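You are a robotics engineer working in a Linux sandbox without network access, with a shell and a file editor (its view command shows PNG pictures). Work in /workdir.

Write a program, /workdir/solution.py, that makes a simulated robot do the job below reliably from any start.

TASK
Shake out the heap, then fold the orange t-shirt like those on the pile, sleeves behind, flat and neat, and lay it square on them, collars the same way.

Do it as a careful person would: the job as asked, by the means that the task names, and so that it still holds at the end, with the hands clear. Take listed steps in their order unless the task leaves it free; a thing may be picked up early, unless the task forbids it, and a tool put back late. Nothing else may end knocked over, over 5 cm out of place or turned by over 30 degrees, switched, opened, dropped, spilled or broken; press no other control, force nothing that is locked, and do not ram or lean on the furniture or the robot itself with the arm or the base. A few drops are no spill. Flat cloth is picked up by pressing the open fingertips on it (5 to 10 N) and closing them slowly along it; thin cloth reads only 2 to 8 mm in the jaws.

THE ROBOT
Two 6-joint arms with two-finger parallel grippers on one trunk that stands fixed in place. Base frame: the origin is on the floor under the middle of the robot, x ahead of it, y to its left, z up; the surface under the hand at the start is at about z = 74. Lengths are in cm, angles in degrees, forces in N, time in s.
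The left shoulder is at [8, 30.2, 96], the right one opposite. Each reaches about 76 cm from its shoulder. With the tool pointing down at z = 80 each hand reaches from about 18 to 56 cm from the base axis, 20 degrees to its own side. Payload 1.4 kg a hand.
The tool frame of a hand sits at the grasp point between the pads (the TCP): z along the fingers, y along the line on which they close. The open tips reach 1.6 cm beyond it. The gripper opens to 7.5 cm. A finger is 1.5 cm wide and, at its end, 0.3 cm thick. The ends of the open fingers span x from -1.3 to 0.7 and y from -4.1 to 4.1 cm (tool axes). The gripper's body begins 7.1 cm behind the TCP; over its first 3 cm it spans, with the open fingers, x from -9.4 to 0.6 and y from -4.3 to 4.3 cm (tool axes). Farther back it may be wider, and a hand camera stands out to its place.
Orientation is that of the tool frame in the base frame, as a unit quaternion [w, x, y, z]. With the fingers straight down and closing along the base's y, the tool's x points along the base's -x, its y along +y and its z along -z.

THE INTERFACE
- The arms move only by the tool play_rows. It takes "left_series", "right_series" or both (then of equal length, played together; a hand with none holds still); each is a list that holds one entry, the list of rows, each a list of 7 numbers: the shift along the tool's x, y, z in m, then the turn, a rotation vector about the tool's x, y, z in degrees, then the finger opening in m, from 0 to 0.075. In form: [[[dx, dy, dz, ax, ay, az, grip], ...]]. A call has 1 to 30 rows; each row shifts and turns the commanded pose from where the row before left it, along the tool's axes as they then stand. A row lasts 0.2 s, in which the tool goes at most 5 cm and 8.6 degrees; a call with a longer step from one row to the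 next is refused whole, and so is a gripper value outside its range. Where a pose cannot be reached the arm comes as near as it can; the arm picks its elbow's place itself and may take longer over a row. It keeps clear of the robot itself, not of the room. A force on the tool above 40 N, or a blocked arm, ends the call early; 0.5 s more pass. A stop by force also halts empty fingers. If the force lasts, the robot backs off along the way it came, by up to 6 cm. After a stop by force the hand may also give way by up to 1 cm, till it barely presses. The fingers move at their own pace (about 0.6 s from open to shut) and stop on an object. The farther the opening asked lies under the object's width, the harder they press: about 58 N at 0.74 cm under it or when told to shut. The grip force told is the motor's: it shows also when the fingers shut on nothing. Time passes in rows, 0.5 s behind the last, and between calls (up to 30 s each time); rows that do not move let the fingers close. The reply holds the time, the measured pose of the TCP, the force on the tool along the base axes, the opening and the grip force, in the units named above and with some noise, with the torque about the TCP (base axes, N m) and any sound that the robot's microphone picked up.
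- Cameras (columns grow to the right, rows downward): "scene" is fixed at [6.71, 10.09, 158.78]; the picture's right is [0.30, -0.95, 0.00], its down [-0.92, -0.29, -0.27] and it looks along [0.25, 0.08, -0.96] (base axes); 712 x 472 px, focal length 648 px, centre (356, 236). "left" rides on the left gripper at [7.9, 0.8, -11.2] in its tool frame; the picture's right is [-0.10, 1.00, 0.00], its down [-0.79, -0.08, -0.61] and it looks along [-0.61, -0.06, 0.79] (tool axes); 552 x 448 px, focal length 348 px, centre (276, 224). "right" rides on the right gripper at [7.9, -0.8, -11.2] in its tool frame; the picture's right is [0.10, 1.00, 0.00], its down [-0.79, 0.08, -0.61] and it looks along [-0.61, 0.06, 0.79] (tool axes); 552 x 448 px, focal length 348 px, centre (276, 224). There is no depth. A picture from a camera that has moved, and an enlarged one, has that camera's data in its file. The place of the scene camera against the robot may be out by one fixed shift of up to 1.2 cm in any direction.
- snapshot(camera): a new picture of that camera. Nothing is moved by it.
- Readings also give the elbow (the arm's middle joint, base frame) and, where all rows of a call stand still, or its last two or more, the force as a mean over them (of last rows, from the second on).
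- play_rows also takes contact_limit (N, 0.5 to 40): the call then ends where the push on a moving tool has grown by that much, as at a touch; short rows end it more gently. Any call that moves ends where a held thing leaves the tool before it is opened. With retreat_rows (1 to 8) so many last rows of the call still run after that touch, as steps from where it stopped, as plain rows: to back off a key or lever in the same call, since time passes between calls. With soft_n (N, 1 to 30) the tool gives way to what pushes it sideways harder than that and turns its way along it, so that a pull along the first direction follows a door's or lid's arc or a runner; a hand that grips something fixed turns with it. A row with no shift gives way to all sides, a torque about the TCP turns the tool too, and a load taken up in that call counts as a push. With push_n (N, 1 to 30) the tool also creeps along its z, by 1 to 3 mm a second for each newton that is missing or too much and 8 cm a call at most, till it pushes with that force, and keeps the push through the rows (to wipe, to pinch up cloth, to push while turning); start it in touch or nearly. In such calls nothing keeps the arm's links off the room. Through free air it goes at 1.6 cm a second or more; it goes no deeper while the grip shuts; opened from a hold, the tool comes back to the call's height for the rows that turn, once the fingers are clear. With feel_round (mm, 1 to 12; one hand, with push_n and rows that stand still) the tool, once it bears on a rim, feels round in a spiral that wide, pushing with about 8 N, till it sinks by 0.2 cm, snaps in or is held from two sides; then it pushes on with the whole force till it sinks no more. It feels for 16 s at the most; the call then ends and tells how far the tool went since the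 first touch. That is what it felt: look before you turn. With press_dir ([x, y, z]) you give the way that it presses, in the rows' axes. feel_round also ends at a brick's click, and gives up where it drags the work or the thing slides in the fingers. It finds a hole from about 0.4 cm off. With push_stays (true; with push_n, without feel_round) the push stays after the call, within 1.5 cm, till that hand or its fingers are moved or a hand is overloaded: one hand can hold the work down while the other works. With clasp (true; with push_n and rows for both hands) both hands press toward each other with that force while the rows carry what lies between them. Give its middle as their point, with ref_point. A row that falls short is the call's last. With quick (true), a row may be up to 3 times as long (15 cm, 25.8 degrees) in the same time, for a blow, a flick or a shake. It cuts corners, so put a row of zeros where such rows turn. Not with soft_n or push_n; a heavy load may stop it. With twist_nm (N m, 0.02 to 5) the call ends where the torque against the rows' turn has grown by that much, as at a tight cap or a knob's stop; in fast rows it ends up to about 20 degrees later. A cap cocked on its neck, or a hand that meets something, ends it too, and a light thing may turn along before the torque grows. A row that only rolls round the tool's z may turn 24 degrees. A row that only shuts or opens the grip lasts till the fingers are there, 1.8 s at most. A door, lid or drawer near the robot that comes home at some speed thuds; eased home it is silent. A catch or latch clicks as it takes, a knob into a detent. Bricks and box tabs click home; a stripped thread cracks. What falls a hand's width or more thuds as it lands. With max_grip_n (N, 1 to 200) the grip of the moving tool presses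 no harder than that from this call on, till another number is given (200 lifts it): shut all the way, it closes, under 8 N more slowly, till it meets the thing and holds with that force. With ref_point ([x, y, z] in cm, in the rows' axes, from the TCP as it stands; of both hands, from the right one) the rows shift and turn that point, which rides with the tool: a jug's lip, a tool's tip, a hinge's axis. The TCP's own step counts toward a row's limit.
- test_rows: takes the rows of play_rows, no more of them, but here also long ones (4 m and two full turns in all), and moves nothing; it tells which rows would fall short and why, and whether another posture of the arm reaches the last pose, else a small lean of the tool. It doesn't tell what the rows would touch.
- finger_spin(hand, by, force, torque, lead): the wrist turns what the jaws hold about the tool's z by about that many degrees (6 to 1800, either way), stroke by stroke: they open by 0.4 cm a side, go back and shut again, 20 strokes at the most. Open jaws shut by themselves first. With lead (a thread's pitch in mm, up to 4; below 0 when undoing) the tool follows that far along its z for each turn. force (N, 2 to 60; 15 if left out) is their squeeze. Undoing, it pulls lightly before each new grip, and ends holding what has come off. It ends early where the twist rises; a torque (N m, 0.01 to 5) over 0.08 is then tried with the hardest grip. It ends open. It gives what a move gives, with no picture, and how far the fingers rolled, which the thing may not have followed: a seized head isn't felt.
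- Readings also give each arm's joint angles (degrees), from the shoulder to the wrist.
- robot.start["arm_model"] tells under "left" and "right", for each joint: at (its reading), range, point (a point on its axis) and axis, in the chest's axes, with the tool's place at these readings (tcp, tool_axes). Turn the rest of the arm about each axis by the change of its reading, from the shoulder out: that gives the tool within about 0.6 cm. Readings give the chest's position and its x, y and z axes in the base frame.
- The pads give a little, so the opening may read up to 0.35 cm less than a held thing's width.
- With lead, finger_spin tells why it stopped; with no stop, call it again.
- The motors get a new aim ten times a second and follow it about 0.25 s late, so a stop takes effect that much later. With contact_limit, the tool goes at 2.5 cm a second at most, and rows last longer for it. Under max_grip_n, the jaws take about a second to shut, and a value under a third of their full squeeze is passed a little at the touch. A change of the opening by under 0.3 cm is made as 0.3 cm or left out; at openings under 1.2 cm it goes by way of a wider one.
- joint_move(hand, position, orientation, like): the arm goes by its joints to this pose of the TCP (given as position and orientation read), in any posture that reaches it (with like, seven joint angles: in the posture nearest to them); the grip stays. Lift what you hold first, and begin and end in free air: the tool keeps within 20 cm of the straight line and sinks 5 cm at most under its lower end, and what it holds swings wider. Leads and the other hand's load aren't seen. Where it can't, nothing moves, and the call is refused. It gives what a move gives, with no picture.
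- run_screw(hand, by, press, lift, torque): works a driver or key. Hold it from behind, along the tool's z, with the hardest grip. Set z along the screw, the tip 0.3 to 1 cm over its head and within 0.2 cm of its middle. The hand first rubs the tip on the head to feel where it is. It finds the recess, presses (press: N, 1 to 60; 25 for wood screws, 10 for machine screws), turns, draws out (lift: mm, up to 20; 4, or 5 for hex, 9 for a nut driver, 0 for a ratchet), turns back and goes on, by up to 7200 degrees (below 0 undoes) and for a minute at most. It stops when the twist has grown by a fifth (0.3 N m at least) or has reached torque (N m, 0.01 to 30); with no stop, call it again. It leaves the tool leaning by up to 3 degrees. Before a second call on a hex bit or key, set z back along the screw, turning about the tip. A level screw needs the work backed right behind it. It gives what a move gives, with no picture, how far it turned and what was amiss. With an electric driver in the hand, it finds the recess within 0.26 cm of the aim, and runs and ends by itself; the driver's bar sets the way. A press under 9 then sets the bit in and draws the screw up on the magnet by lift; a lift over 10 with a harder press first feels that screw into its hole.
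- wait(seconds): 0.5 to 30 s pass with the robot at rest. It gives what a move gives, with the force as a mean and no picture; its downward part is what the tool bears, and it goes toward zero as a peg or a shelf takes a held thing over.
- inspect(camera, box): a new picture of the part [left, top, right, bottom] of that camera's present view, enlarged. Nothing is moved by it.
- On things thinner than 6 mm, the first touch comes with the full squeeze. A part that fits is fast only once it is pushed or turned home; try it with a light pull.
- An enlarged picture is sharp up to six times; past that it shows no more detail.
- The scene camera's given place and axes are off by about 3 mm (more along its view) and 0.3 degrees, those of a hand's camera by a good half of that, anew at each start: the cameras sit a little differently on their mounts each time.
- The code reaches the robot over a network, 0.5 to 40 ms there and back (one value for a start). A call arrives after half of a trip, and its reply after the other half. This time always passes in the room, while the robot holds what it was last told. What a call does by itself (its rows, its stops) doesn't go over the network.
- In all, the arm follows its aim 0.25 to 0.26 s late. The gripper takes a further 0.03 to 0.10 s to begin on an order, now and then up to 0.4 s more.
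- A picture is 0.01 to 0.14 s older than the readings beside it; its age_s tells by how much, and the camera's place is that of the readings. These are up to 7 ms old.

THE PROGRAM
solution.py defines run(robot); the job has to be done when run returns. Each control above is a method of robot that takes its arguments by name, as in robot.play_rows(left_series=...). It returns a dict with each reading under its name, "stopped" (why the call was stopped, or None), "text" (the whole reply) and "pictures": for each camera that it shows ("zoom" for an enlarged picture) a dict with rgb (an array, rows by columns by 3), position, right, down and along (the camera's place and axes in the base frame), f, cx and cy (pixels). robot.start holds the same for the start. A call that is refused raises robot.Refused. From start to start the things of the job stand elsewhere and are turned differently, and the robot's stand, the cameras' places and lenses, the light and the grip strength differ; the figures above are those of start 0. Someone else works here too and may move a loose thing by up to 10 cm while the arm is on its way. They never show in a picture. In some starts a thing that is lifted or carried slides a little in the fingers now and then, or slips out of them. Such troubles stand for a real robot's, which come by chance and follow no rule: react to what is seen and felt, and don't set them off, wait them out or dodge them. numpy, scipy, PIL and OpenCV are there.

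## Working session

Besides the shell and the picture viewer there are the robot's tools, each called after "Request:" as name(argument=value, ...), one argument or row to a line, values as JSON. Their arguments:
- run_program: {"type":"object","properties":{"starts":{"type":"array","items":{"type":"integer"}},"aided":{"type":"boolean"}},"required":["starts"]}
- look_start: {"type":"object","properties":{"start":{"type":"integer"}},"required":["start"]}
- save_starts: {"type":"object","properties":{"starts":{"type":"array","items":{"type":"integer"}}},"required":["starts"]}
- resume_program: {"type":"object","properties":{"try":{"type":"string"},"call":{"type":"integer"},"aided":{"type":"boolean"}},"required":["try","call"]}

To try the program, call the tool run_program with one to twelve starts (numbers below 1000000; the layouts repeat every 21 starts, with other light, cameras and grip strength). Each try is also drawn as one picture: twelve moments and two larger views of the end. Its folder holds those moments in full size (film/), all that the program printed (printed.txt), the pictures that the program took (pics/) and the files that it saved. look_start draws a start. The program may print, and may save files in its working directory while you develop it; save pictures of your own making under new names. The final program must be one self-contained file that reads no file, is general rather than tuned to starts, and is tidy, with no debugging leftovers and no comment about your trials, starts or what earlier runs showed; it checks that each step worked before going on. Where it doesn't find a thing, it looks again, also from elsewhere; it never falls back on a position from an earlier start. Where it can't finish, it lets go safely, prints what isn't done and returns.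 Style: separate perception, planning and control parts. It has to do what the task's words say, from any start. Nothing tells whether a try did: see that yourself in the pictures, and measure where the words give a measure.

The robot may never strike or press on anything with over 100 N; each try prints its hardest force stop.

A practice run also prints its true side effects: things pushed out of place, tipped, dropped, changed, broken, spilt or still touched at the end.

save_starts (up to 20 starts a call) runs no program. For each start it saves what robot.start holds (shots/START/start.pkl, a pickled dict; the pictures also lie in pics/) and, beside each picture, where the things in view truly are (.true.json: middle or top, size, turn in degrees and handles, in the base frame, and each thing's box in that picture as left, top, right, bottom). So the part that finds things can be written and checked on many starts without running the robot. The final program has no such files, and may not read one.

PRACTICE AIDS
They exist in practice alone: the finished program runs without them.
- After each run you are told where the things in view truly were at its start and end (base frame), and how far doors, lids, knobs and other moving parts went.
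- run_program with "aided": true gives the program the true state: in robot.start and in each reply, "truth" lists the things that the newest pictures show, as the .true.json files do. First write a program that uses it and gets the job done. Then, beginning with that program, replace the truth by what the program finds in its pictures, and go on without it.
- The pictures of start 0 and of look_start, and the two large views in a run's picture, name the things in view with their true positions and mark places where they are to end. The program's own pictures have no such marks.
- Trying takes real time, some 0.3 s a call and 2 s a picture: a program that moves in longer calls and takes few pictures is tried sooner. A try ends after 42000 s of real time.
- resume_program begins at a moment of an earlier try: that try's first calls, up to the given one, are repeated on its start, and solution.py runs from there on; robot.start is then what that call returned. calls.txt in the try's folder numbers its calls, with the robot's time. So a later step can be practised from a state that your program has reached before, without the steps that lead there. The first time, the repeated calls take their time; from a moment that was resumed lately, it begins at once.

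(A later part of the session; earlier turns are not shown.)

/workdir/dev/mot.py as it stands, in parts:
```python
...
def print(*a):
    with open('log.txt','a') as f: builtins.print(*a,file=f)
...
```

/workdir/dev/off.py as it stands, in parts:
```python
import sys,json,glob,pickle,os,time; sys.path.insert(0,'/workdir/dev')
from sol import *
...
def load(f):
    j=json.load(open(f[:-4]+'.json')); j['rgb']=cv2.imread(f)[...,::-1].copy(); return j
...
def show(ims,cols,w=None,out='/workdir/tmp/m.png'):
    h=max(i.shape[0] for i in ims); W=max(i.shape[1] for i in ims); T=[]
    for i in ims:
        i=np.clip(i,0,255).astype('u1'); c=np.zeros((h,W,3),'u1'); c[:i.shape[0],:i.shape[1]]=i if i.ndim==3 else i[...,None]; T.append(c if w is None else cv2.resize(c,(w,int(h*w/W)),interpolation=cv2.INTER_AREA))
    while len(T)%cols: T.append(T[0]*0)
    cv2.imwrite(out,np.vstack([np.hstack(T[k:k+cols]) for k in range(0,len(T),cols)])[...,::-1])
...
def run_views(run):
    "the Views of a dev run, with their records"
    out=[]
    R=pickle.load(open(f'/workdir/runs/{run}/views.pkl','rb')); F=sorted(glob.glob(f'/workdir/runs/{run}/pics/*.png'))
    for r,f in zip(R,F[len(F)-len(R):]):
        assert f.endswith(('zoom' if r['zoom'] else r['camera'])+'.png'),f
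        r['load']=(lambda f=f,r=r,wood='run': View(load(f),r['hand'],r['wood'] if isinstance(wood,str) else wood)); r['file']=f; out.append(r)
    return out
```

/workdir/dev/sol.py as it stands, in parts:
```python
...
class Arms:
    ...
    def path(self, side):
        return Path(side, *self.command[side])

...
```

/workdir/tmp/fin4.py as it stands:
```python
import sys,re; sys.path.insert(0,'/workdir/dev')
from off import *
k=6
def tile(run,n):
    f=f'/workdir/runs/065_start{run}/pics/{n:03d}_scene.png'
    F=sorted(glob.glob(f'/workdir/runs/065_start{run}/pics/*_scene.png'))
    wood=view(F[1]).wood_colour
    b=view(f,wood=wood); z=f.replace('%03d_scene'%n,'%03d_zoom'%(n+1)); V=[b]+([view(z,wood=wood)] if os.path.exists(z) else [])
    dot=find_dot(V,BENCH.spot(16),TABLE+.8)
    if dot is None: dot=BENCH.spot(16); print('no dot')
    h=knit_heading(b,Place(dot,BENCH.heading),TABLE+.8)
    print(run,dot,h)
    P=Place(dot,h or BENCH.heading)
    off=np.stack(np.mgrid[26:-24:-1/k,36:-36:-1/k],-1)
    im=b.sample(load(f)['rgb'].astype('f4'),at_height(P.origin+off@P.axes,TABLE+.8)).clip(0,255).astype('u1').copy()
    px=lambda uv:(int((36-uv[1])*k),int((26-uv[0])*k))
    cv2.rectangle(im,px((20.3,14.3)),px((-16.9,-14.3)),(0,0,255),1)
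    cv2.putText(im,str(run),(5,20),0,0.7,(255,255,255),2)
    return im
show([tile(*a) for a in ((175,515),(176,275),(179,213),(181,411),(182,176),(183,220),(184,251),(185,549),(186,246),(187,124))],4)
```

View /workdir/tmp/m1.png

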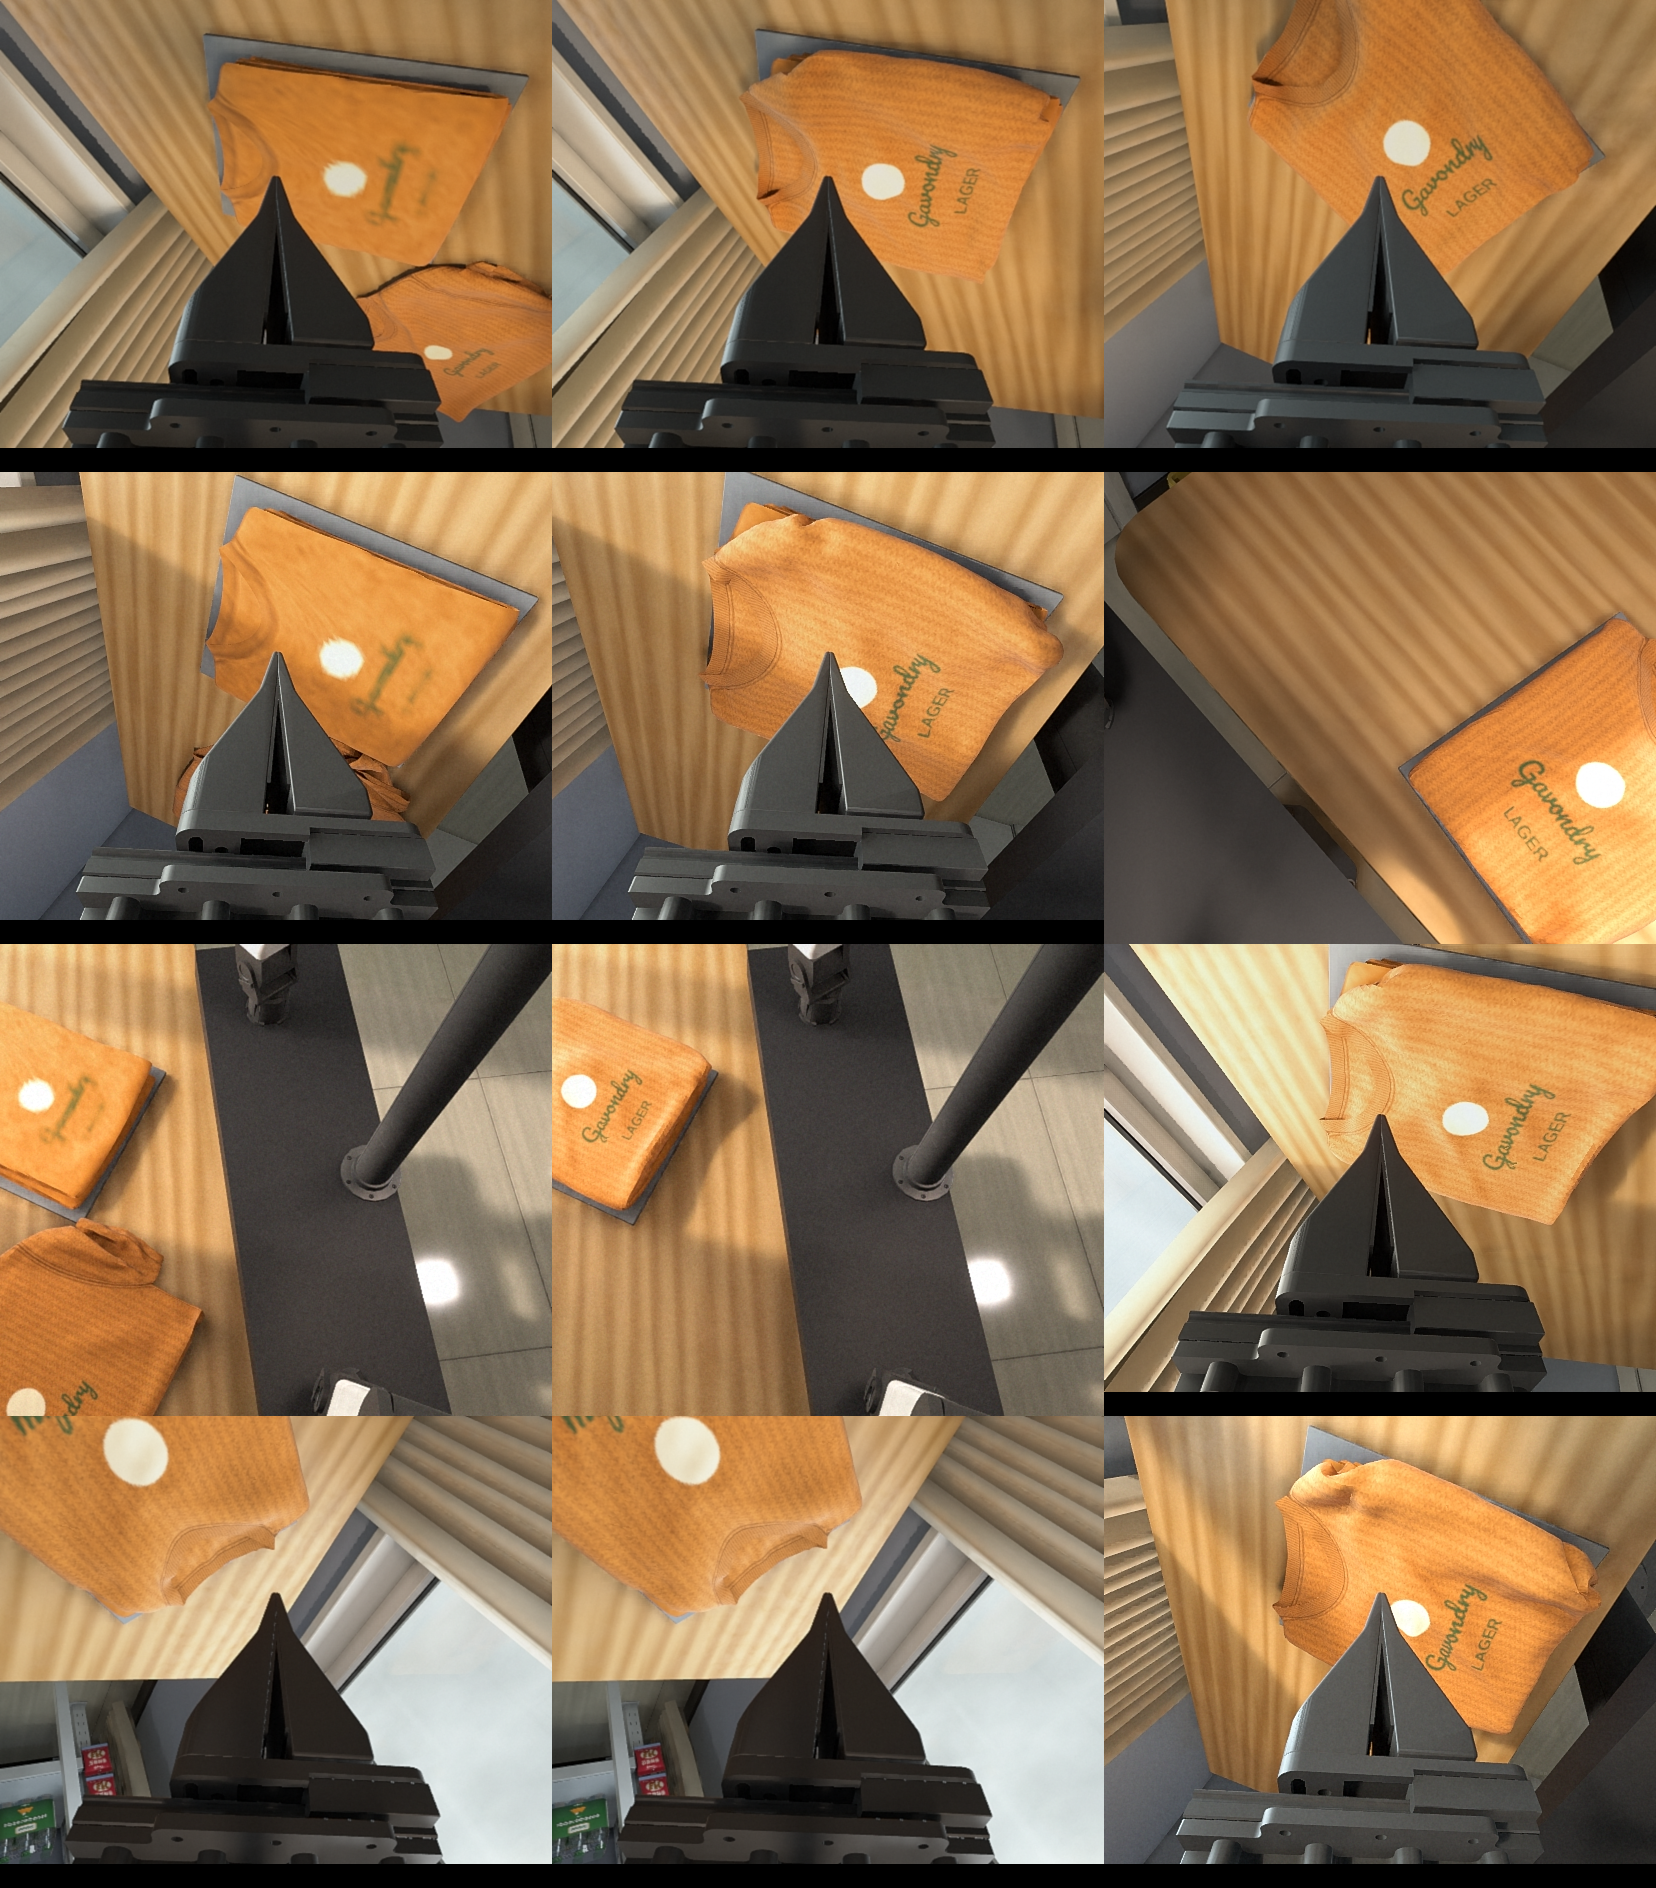

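```bash
cd /workdir; sed -i 's/(179,213)/(177,238),(179,211)/' tmp/fin4.py; python3 tmp/fin4.py
```

```text
175 [47.8 26. ] -39.5
176 [48.5 25.7] -38.5
177 [47.4 25.4] -40.0
179 [49.4 25.2] -37.0
181 [48.6 25.5] -37.0
182 [47.4 26.2] -38.0
183 [49.3 26.6] -39.0
184 [48.2 25.4] -41.5
no dot
185 [49.2 25. ] -33.5
186 [47.9 26.2] -40.0
187 [49.2 24.3] -38.0
```

View /workdir/tmp/m.png

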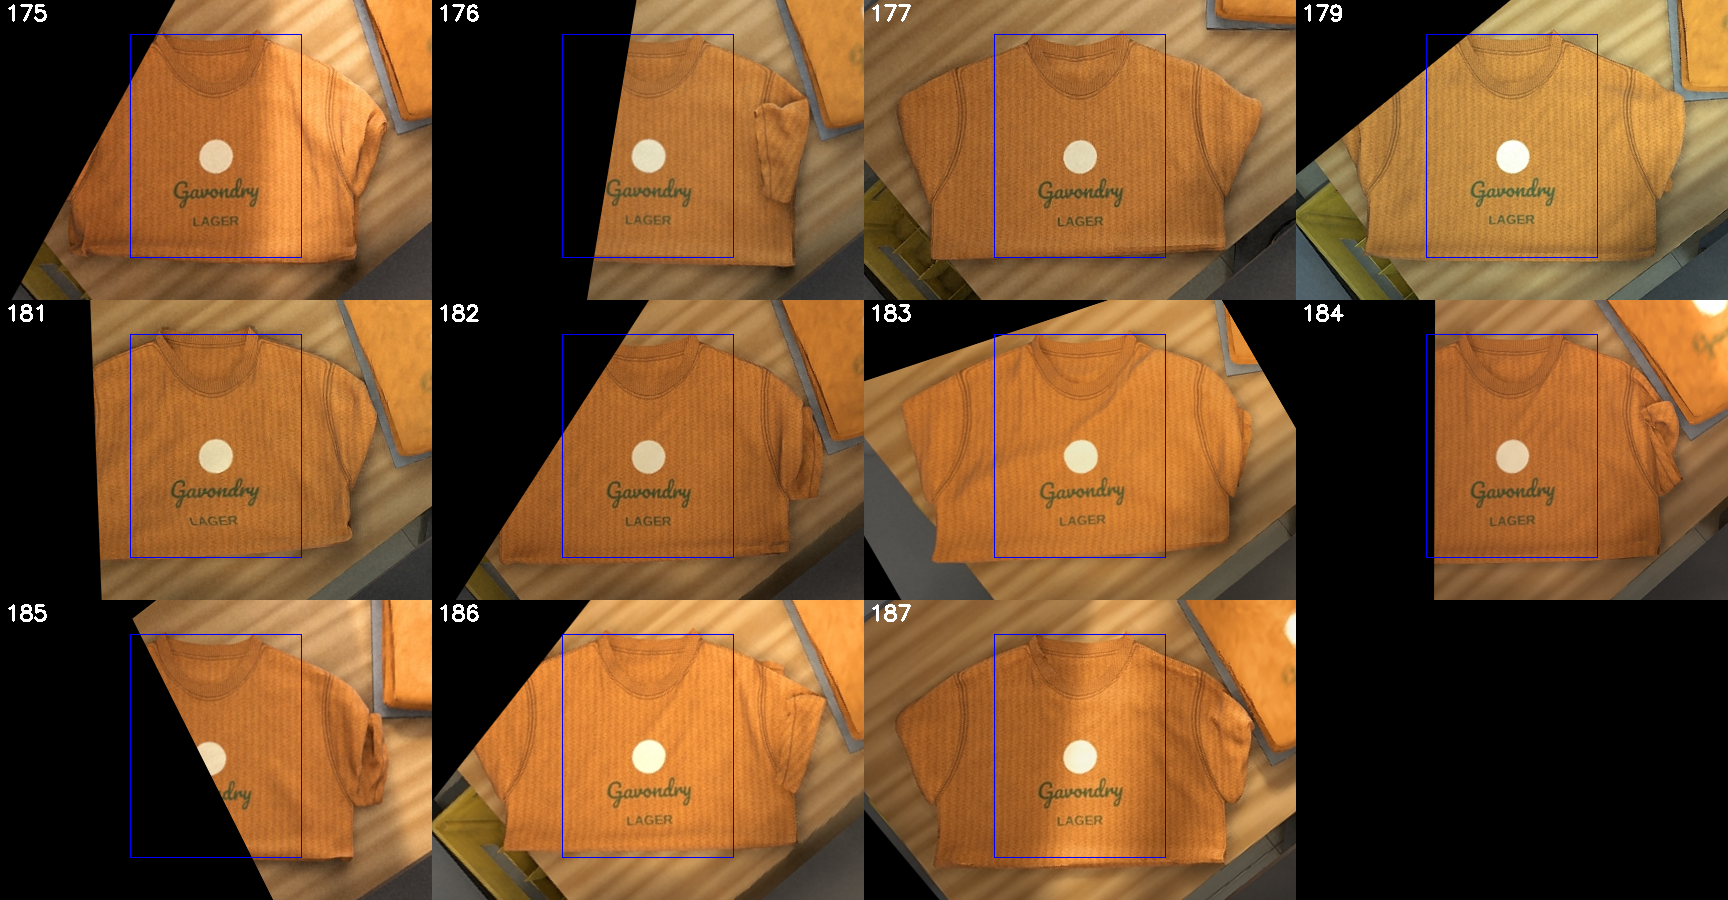

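View /workdir/runs/065_start178/film.png

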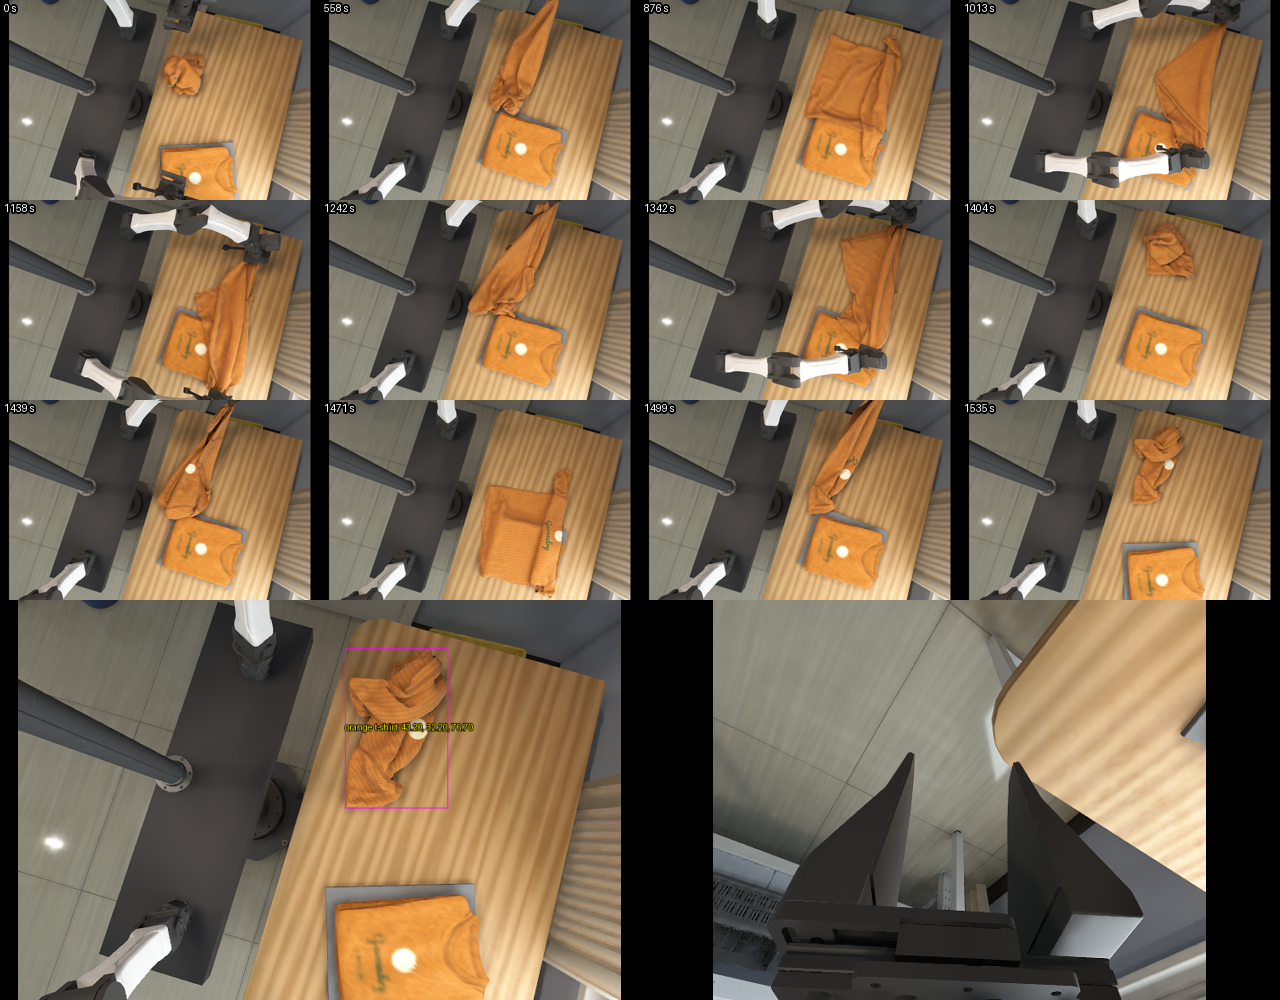

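```bash
cd /workdir; cat > tmp/fin6.py <<'E'
import sys,re; sys.path.insert(0,'/workdir/dev')
from off import *
run,a,b=sys.argv[1],int(sys.argv[2]),int(sys.argv[3]); kinds=sys.argv[4].split(',')
F=sorted(glob.glob(f'/workdir/runs/{run}/pics/*.png'),key=lambda f:int(os.path.basename(f).split('_')[0]))
F=[f for f in F if a<=int(os.path.basename(f).split('_')[0])<=b and any(k in f for k in kinds)]
ims=[]
for f in F:
    im=load(f)['rgb']; cv2.putText(im,os.path.basename(f)[:-4],(5,40),0,1.4,(255,255,255),4); ims.append(im)
c=int(np.ceil(np.sqrt(len(ims))))
show(ims,c,w=min(712,1800//c)); print(len(ims))
E
python3 tmp/fin6.py 065_start178 100 400 scene; grep -v -E "play_rows$|snapshot$|inspect$" runs/065_start178/calls.txt | head -30
```

```text
37
376 635.3 s joint_move
380 642.7 s joint_move
634 1068.2 s joint_move
638 1076.0 s joint_move
```

View /workdir/tmp/m.png

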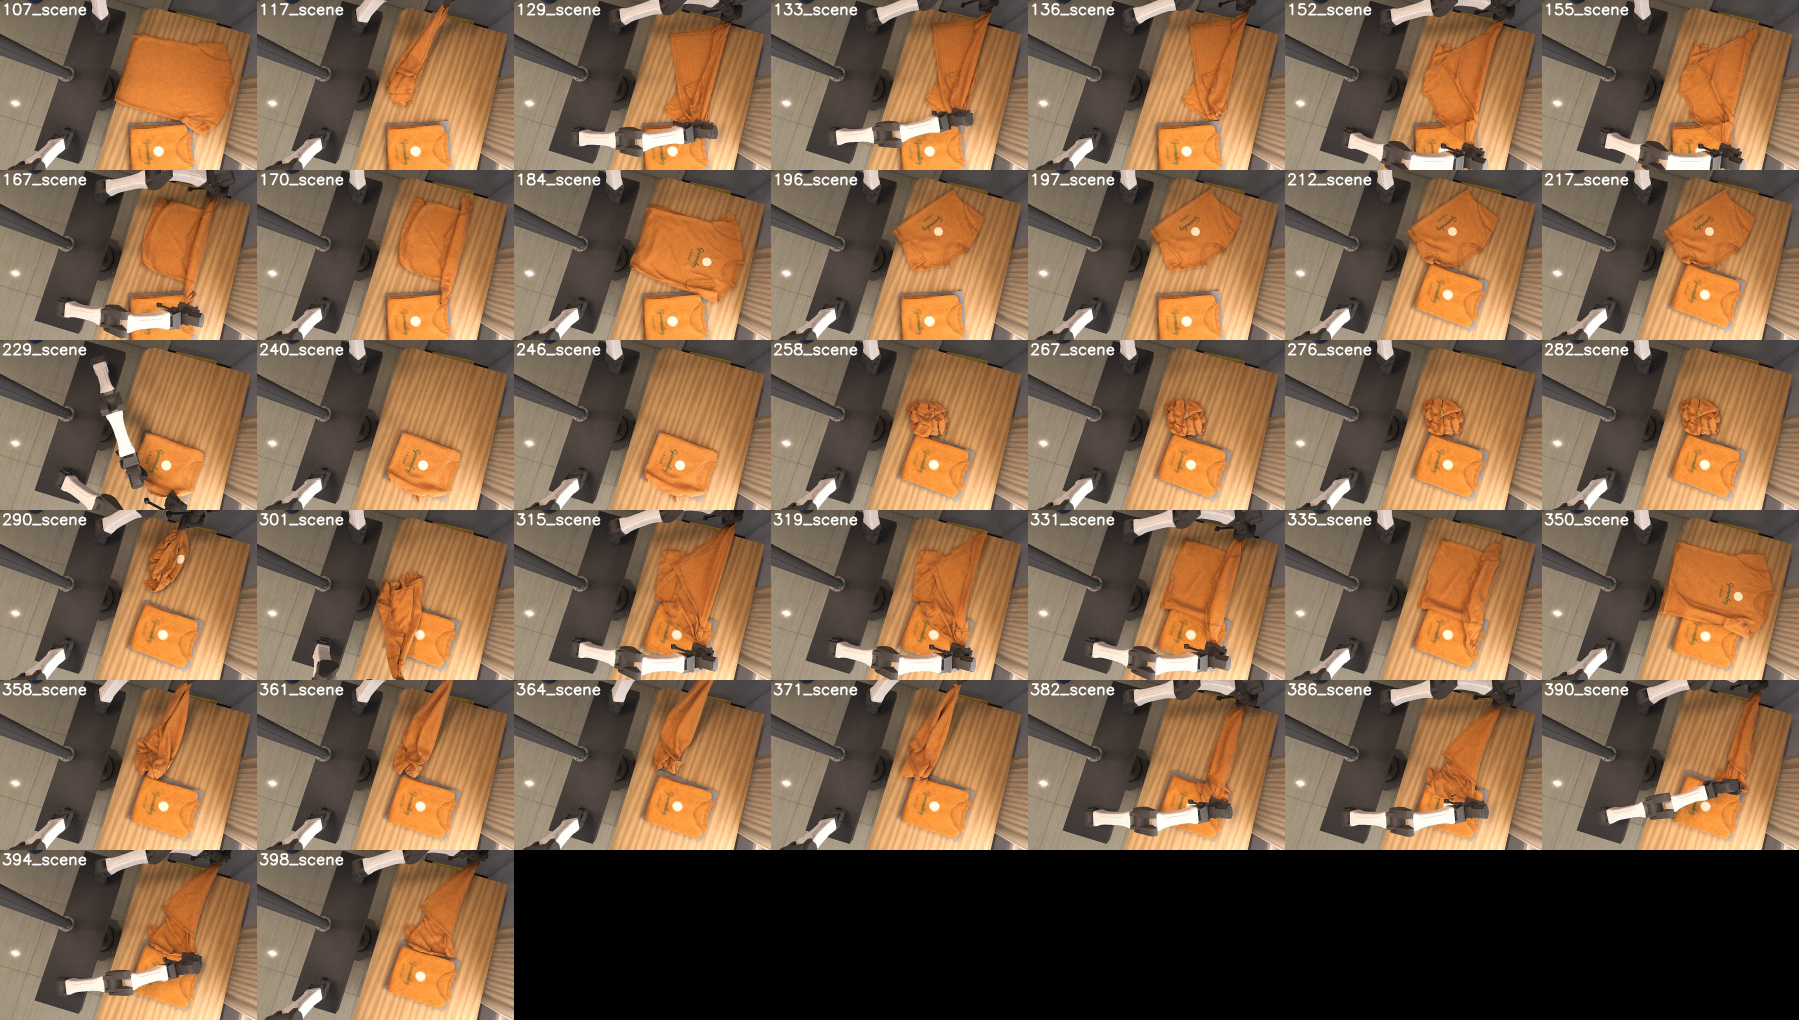

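```bash
cd /workdir
for d in src_059 src_060 src_061 src_062 src_064; do echo $d; grep -h -E "^(DOT_TO_FOLD|CROSS_DRIFT|LAY_DRIFT|SIDE_HOLDS|SIDE_DRAG|SIDE_LAY |PATS|CROSS_LAY)" $d/*.py; done; ls src; ls runs | grep -E "^06[012]" | tr '\n' ' '; cat dev/ed.py; sed -n 822,905p solution.py
```

```text
src_059
DOT_TO_FOLD = 15.6
LAY_DRIFT = vec(-1.2, -0.4, 0.5)  # how far the shirt lands shifted and turned from where it is aimed
SIDE_HOLDS = {LEFT: vec(1.5, -15.0), RIGHT: vec(26.0, -13.7)}  # where the hands take the side fold, from the cross fold's middle
CROSS_LAY = [(37.5, 108.5), (30, 103.5), (2, 81, 15), (-1, 77.3, 25)]
SIDE_DRAG = [(6, 108, 0, 0, -1.5), (27.2, 104.5, 0, -9.5, -1.2), (14, 106, 0, -1, -1.6)]
SIDE_LAY = [(-10.1, 86, 20), (-13.1, 82.2, 30)]
PATS = [(7, -11), (-16, -10.5), (-16, 10.5)]  # where on the pile the folds tend to stand up
src_060
DOT_TO_FOLD = 16.3
LAY_DRIFT = vec(0.2, -0.4, 0.5)  # how far the shirt lands shifted and turned from where it is aimed
SIDE_HOLDS = {LEFT: vec(1.5, -15.0), RIGHT: vec(26.6, -13.7)}  # where the hands take the side fold, from the cross fold's middle
CROSS_LAY = [(37.5, 108.5), (30, 103.5), (2, 81, 15), (-1, 77.3, 25)]
SIDE_DRAG = [(6, 108, 0, 0, -1.5), (27.2, 104.5, 0, -9.5, -1.2), (14, 106, 0, -1, -1.6)]
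SIDE_LAY = [(-10.1, 86, 20), (-13.1, 82.2, 30)]
PATS = [(7, -11), (-16, -10.5), (-16, 10.5)]  # where on the pile the folds tend to stand up
src_061
DOT_TO_FOLD = 16.3
LAY_DRIFT = vec(0.2, -0.4, 0.5)  # how far the shirt lands shifted and turned from where it is aimed
SIDE_HOLDS = {LEFT: vec(1.5, -14.1), RIGHT: vec(26.6, -13.0)}  # where the hands take the side fold, from the cross fold's middle
CROSS_LAY = [(37.5, 108.5), (30, 103.5), (2, 81, 15), (-1, 77.3, 25)]
SIDE_DRAG = [(5, 107.2, 0, 0, -1.5), (26, 103.7, 0, -9.5, -1.2), (13, 105.2, 0, -1, -1.6)]
SIDE_LAY = [(-9.3, 86, 20), (-12.3, 82.2, 30)]
PATS = [(7, -11), (-16, -10.5), (-16, 10.5)]  # where on the pile the folds tend to stand up
src_062
DOT_TO_FOLD = 16.3
LAY_DRIFT = vec(0.2, -0.4, 0.5)  # how far the shirt lands shifted and turned from where it is aimed
SIDE_HOLDS = {LEFT: vec(1.5, -14.1), RIGHT: vec(26.6, -13.0)}  # where the hands take the side fold, from the cross fold's middle
CROSS_LAY = [(37.5, 108.5), (30, 103.5), (2, 81, 15), (-1, 77.3, 25)]
SIDE_DRAG = [(5, 107.2, 0, 0, -1.5), (26, 103.7, 0, -9.5, -1.2), (13, 105.2, 0, -1, -1.6)]
SIDE_LAY = [(-9.3, 86, 20), (-12.3, 82.2, 30)]
PATS = [(7, -11), (-16, -10.5), (-16, 10.5)]  # where on the pile the folds tend to stand up
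src_064
DOT_TO_FOLD = 16.0
CROSS_DRIFT = 0.8  # how far the fold across comes out turned from the line between its pinches
LAY_DRIFT = vec(0.2, -0.4, 0.5)  # how far the shirt lands shifted and turned from where it is aimed
SIDE_HOLDS = {LEFT: vec(1.5, -14.1), RIGHT: vec(26.6, -13.0)}  # where the hands take the side fold, from the cross fold's middle
CROSS_LAY = [(37.5, 108.5), (30, 103.5), (2, 81, 15), (-1, 77.3, 25)]
SIDE_DRAG = [(5, 107.2, 0, 0, -1.5), (26, 103.7, 0, -9.5, -1.2), (13, 105.2, 0, -1, -1.6)]
SIDE_LAY = [(-9.3, 86, 20), (-12.3, 82.2, 30)]
PATS = [(7, -11), (-16, -10.5), (-16, 10.5)]  # where on the pile the folds tend to stand up
a_head.py
b_kinematics.py
c_perception.py
c_shirt.py
d_planning.py
e_control.py
f_task.py
060_start139 060_start140 060_start141 060_start142 060_start143 060_start144 060_start145 060_start146 060_start147 060_start148 060_start149 060_start150 061_start151 061_start152 061_start153 061_start154 061_start155 061_start156 061_start157 061_start158 061_start159 061_start160 061_start161 061_start162 062_start163 062_start164 062_start165 062_start166 062_start167 062_start168 062_start169 062_start170 062_start171 062_start172 062_start173 062_start174 def sub(p,a,b):
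    p=p if '/' in p else '/workdir/src/'+p
    s=open(p).read(); assert s.count(a)==1,(p,a,s.count(a)); open(p,'w').write(s.replace(a,b))
    def options(self, side, point, heading, tilt, before):
        """Poses at a point, tilted forward about this far, in which the hand is clear of the cloth that hangs from it."""
        forward, outward, twist = (grid.ravel() for grid in np.meshgrid(np.arange(-60, 131, 5), np.arange(-80, 49, 8), (-20, 0, 20)))
        frames = turn(1, -forward) @ turn(0, SIGN[side] * outward) @ tool_frame(self.twists[SIDES.index(side)] + twist, 90)
        hull = np.delete(HAND_HULL, (1, 2), 0)
        u, v, z = np.moveaxis(in_tool(np.zeros(3), frames, hull[:, :3]), -1, 0)
        fouling = 0.7 - (np.sqrt(u ** 2 + np.maximum(SIGN[side] * v, 0) ** 2 + np.maximum(z, 0) ** 2) - hull[:, 3]).min(-1)
        frames = turn(2, heading) @ frames
        points = point - TIP * (frames[:, :, 2] + UP)
        cost = (np.hypot(forward - tilt, outward) + 0.2 * np.maximum(outward - 8, 0) + 0.6 * np.abs(twist) + 10 * np.maximum(fouling, 0)
                + 30 * np.maximum(2 - margins(side, points, frames).min(-1), 0))
        if before:
            cost += 0.01 * angle_between(frames, before[-1][1]) ** 2
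        best = cost.argsort()[:30]
        return points[best], frames[best], cost[best]

    def way(self, place, steps):
        """Poses for both hands through steps (u, height[, forward tilt[, turn[, v]]]) along a place's axis."""
        poses = {side: [] for side in SIDES}
        for step in steps:
            u, height, tilt, angle, v = (*step, 0.0, 0.0, 0.0)[:5]
            line = place.moved(u, v, angle)
            chosen, _ = apart({side: self.options(side, at_height(line.spot(0, sign * self.half), height), line.heading, tilt, poses[side])
                               for side, sign in SIGN.items()})
            for side in SIDES:
                poses[side].append(chosen[side])
        return poses

    def within_reach(self, place, steps):
        """The first of these steps that both arms reach with ease, else the last."""
        return next((step for step in steps if all(margins(side, *poses[0]).min() > 1 for side, poses in self.way(place, [step]).items())),
                    steps[-1])


def apart(options, lifted=()):
    """The cheapest pair of the hands' (points, frames, costs) that keeps the arms apart, also with some hands lifted; and their gap."""
    (left, left_frames, left_cost), (right, right_frames, right_cost) = options[LEFT], options[RIGHT]
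    gap = np.min([clearance((left[:, None] + lift * (LEFT in lifted) * UP, left_frames[:, None]),
                            (right[None] + lift * (RIGHT in lifted) * UP, right_frames[None])) for lift in {0, 8 * bool(lifted)}], 0)
    cost = left_cost[:, None] + right_cost + 30 * np.maximum(0, 3.5 - gap)
    i, j = np.unravel_index(cost.argmin(), cost.shape)
    return {LEFT: (left[i], left_frames[i]), RIGHT: (right[j], right_frames[j])}, gap[i, j]


def viewpoint(side, spots, wanted, other):
    """The pose from which the hand's camera sees most of these spots, above all the wanted ones, steeply and without glare."""
    weights = 1 / len(spots) + 1.5 * wanted / (wanted.sum() + 2)
    radius, swing, height, tilt, twist = (grid.ravel() for grid in np.meshgrid(
        np.arange(22, 50, 5), np.arange(-45, 46, 11.25), (97, 103, 109), (-8, 0, 10, 20, 30), np.arange(-100, 101, 25)))
    heading = heading_of(side, np.average(spots, 0, weights)) + swing
    points = shoulder(side) * vec(1, 1, 0) + np.column_stack([(radius * towards(heading)).T, height])
    frames = turn(2, heading) @ turn(1, -tilt) @ tool_frame(twist, 90)
    good = reachable(side, points, frames)
    points, frames, twist = points[good], frames[good], twist[good]
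    mount, axes = HAND_CAMERA[side]
    rays = at_height(spots, TABLE + 2) - in_tool(points, frames, mount[None])
    right, down, along = np.moveaxis(rays @ frames @ axes.T, -1, 0)
    right, down = np.abs(right) / np.maximum(along, 0.1), down / np.maximum(along, 0.1)
    free = (right < 0.7) & (down > -0.56) & (down < 0.28) & (right > 0.08 + 0.6 * (down + 0.17))
    score = np.average(free * ramp(-unit(rays)[..., 2], 0.5, 0.8) * (1 - 0.6 * glare(rays)), 1, weights) - 0.0005 * np.abs(twist)
    best = score.argsort()[::-1][:200]
    poses = {side: (points[best], frames[best]), OTHER[side]: other[:2]}
    best = best[(clearance(poses[LEFT], poses[RIGHT]) > 5).argmax()]
    return points[best], frames[best]


def pressed(side, point, frame):
    """The pose to command for the fingertips to press on cloth; near the shoulder, friction adds more to the push."""
    return braced(side, point, frame, -np.interp(radius_of(side, point), (25, 40), (4.5, 7))[..., None] * UP)


def pinch_options(side, pinch, pile):
    """Poses with the open fingertips pressed down round the spot, and what each costs; the best come first."""
    heading = heading_of(side, pinch.spot)
    yaw, pitch = (grid.ravel() for grid in np.meshgrid(heading + np.arange(-115, 116, 10), np.arange(45, 121, 7.5)))
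    twist = np.abs(wrap(2 * (yaw - pinch.closing - 90)) / 2)
    frames = tool_frame(yaw, pitch)
    points = at_height(pinch.spot, pinch.height) - TIP * frames[:, :, 2]
    good = (reachable(side, points - UP, frames) & reachable(side, points + 5 * UP, frames) & (twist <= pinch.slack + 20)
            & (plate_gap(*pressed(side, points, frames)) > 0.9))
    hull, radius = in_tool(points, frames, HAND_HULL[:, :3]), HAND_HULL[:, 3]
    on_pile = np.clip(np.minimum(radius - pile.outside(hull, FOLDED_SIZE), radius + PILE_TOP - hull[..., 2]), 0, 4).max(-1)
    cost = (twist * min(1, 30 / pinch.slack) + 4 * np.maximum(twist - pinch.slack - 5, 0) + 0.6 * np.abs(pitch - 90)
            + 0.1 * np.abs(wrap(yaw - heading)) + 8 * on_pile)
```

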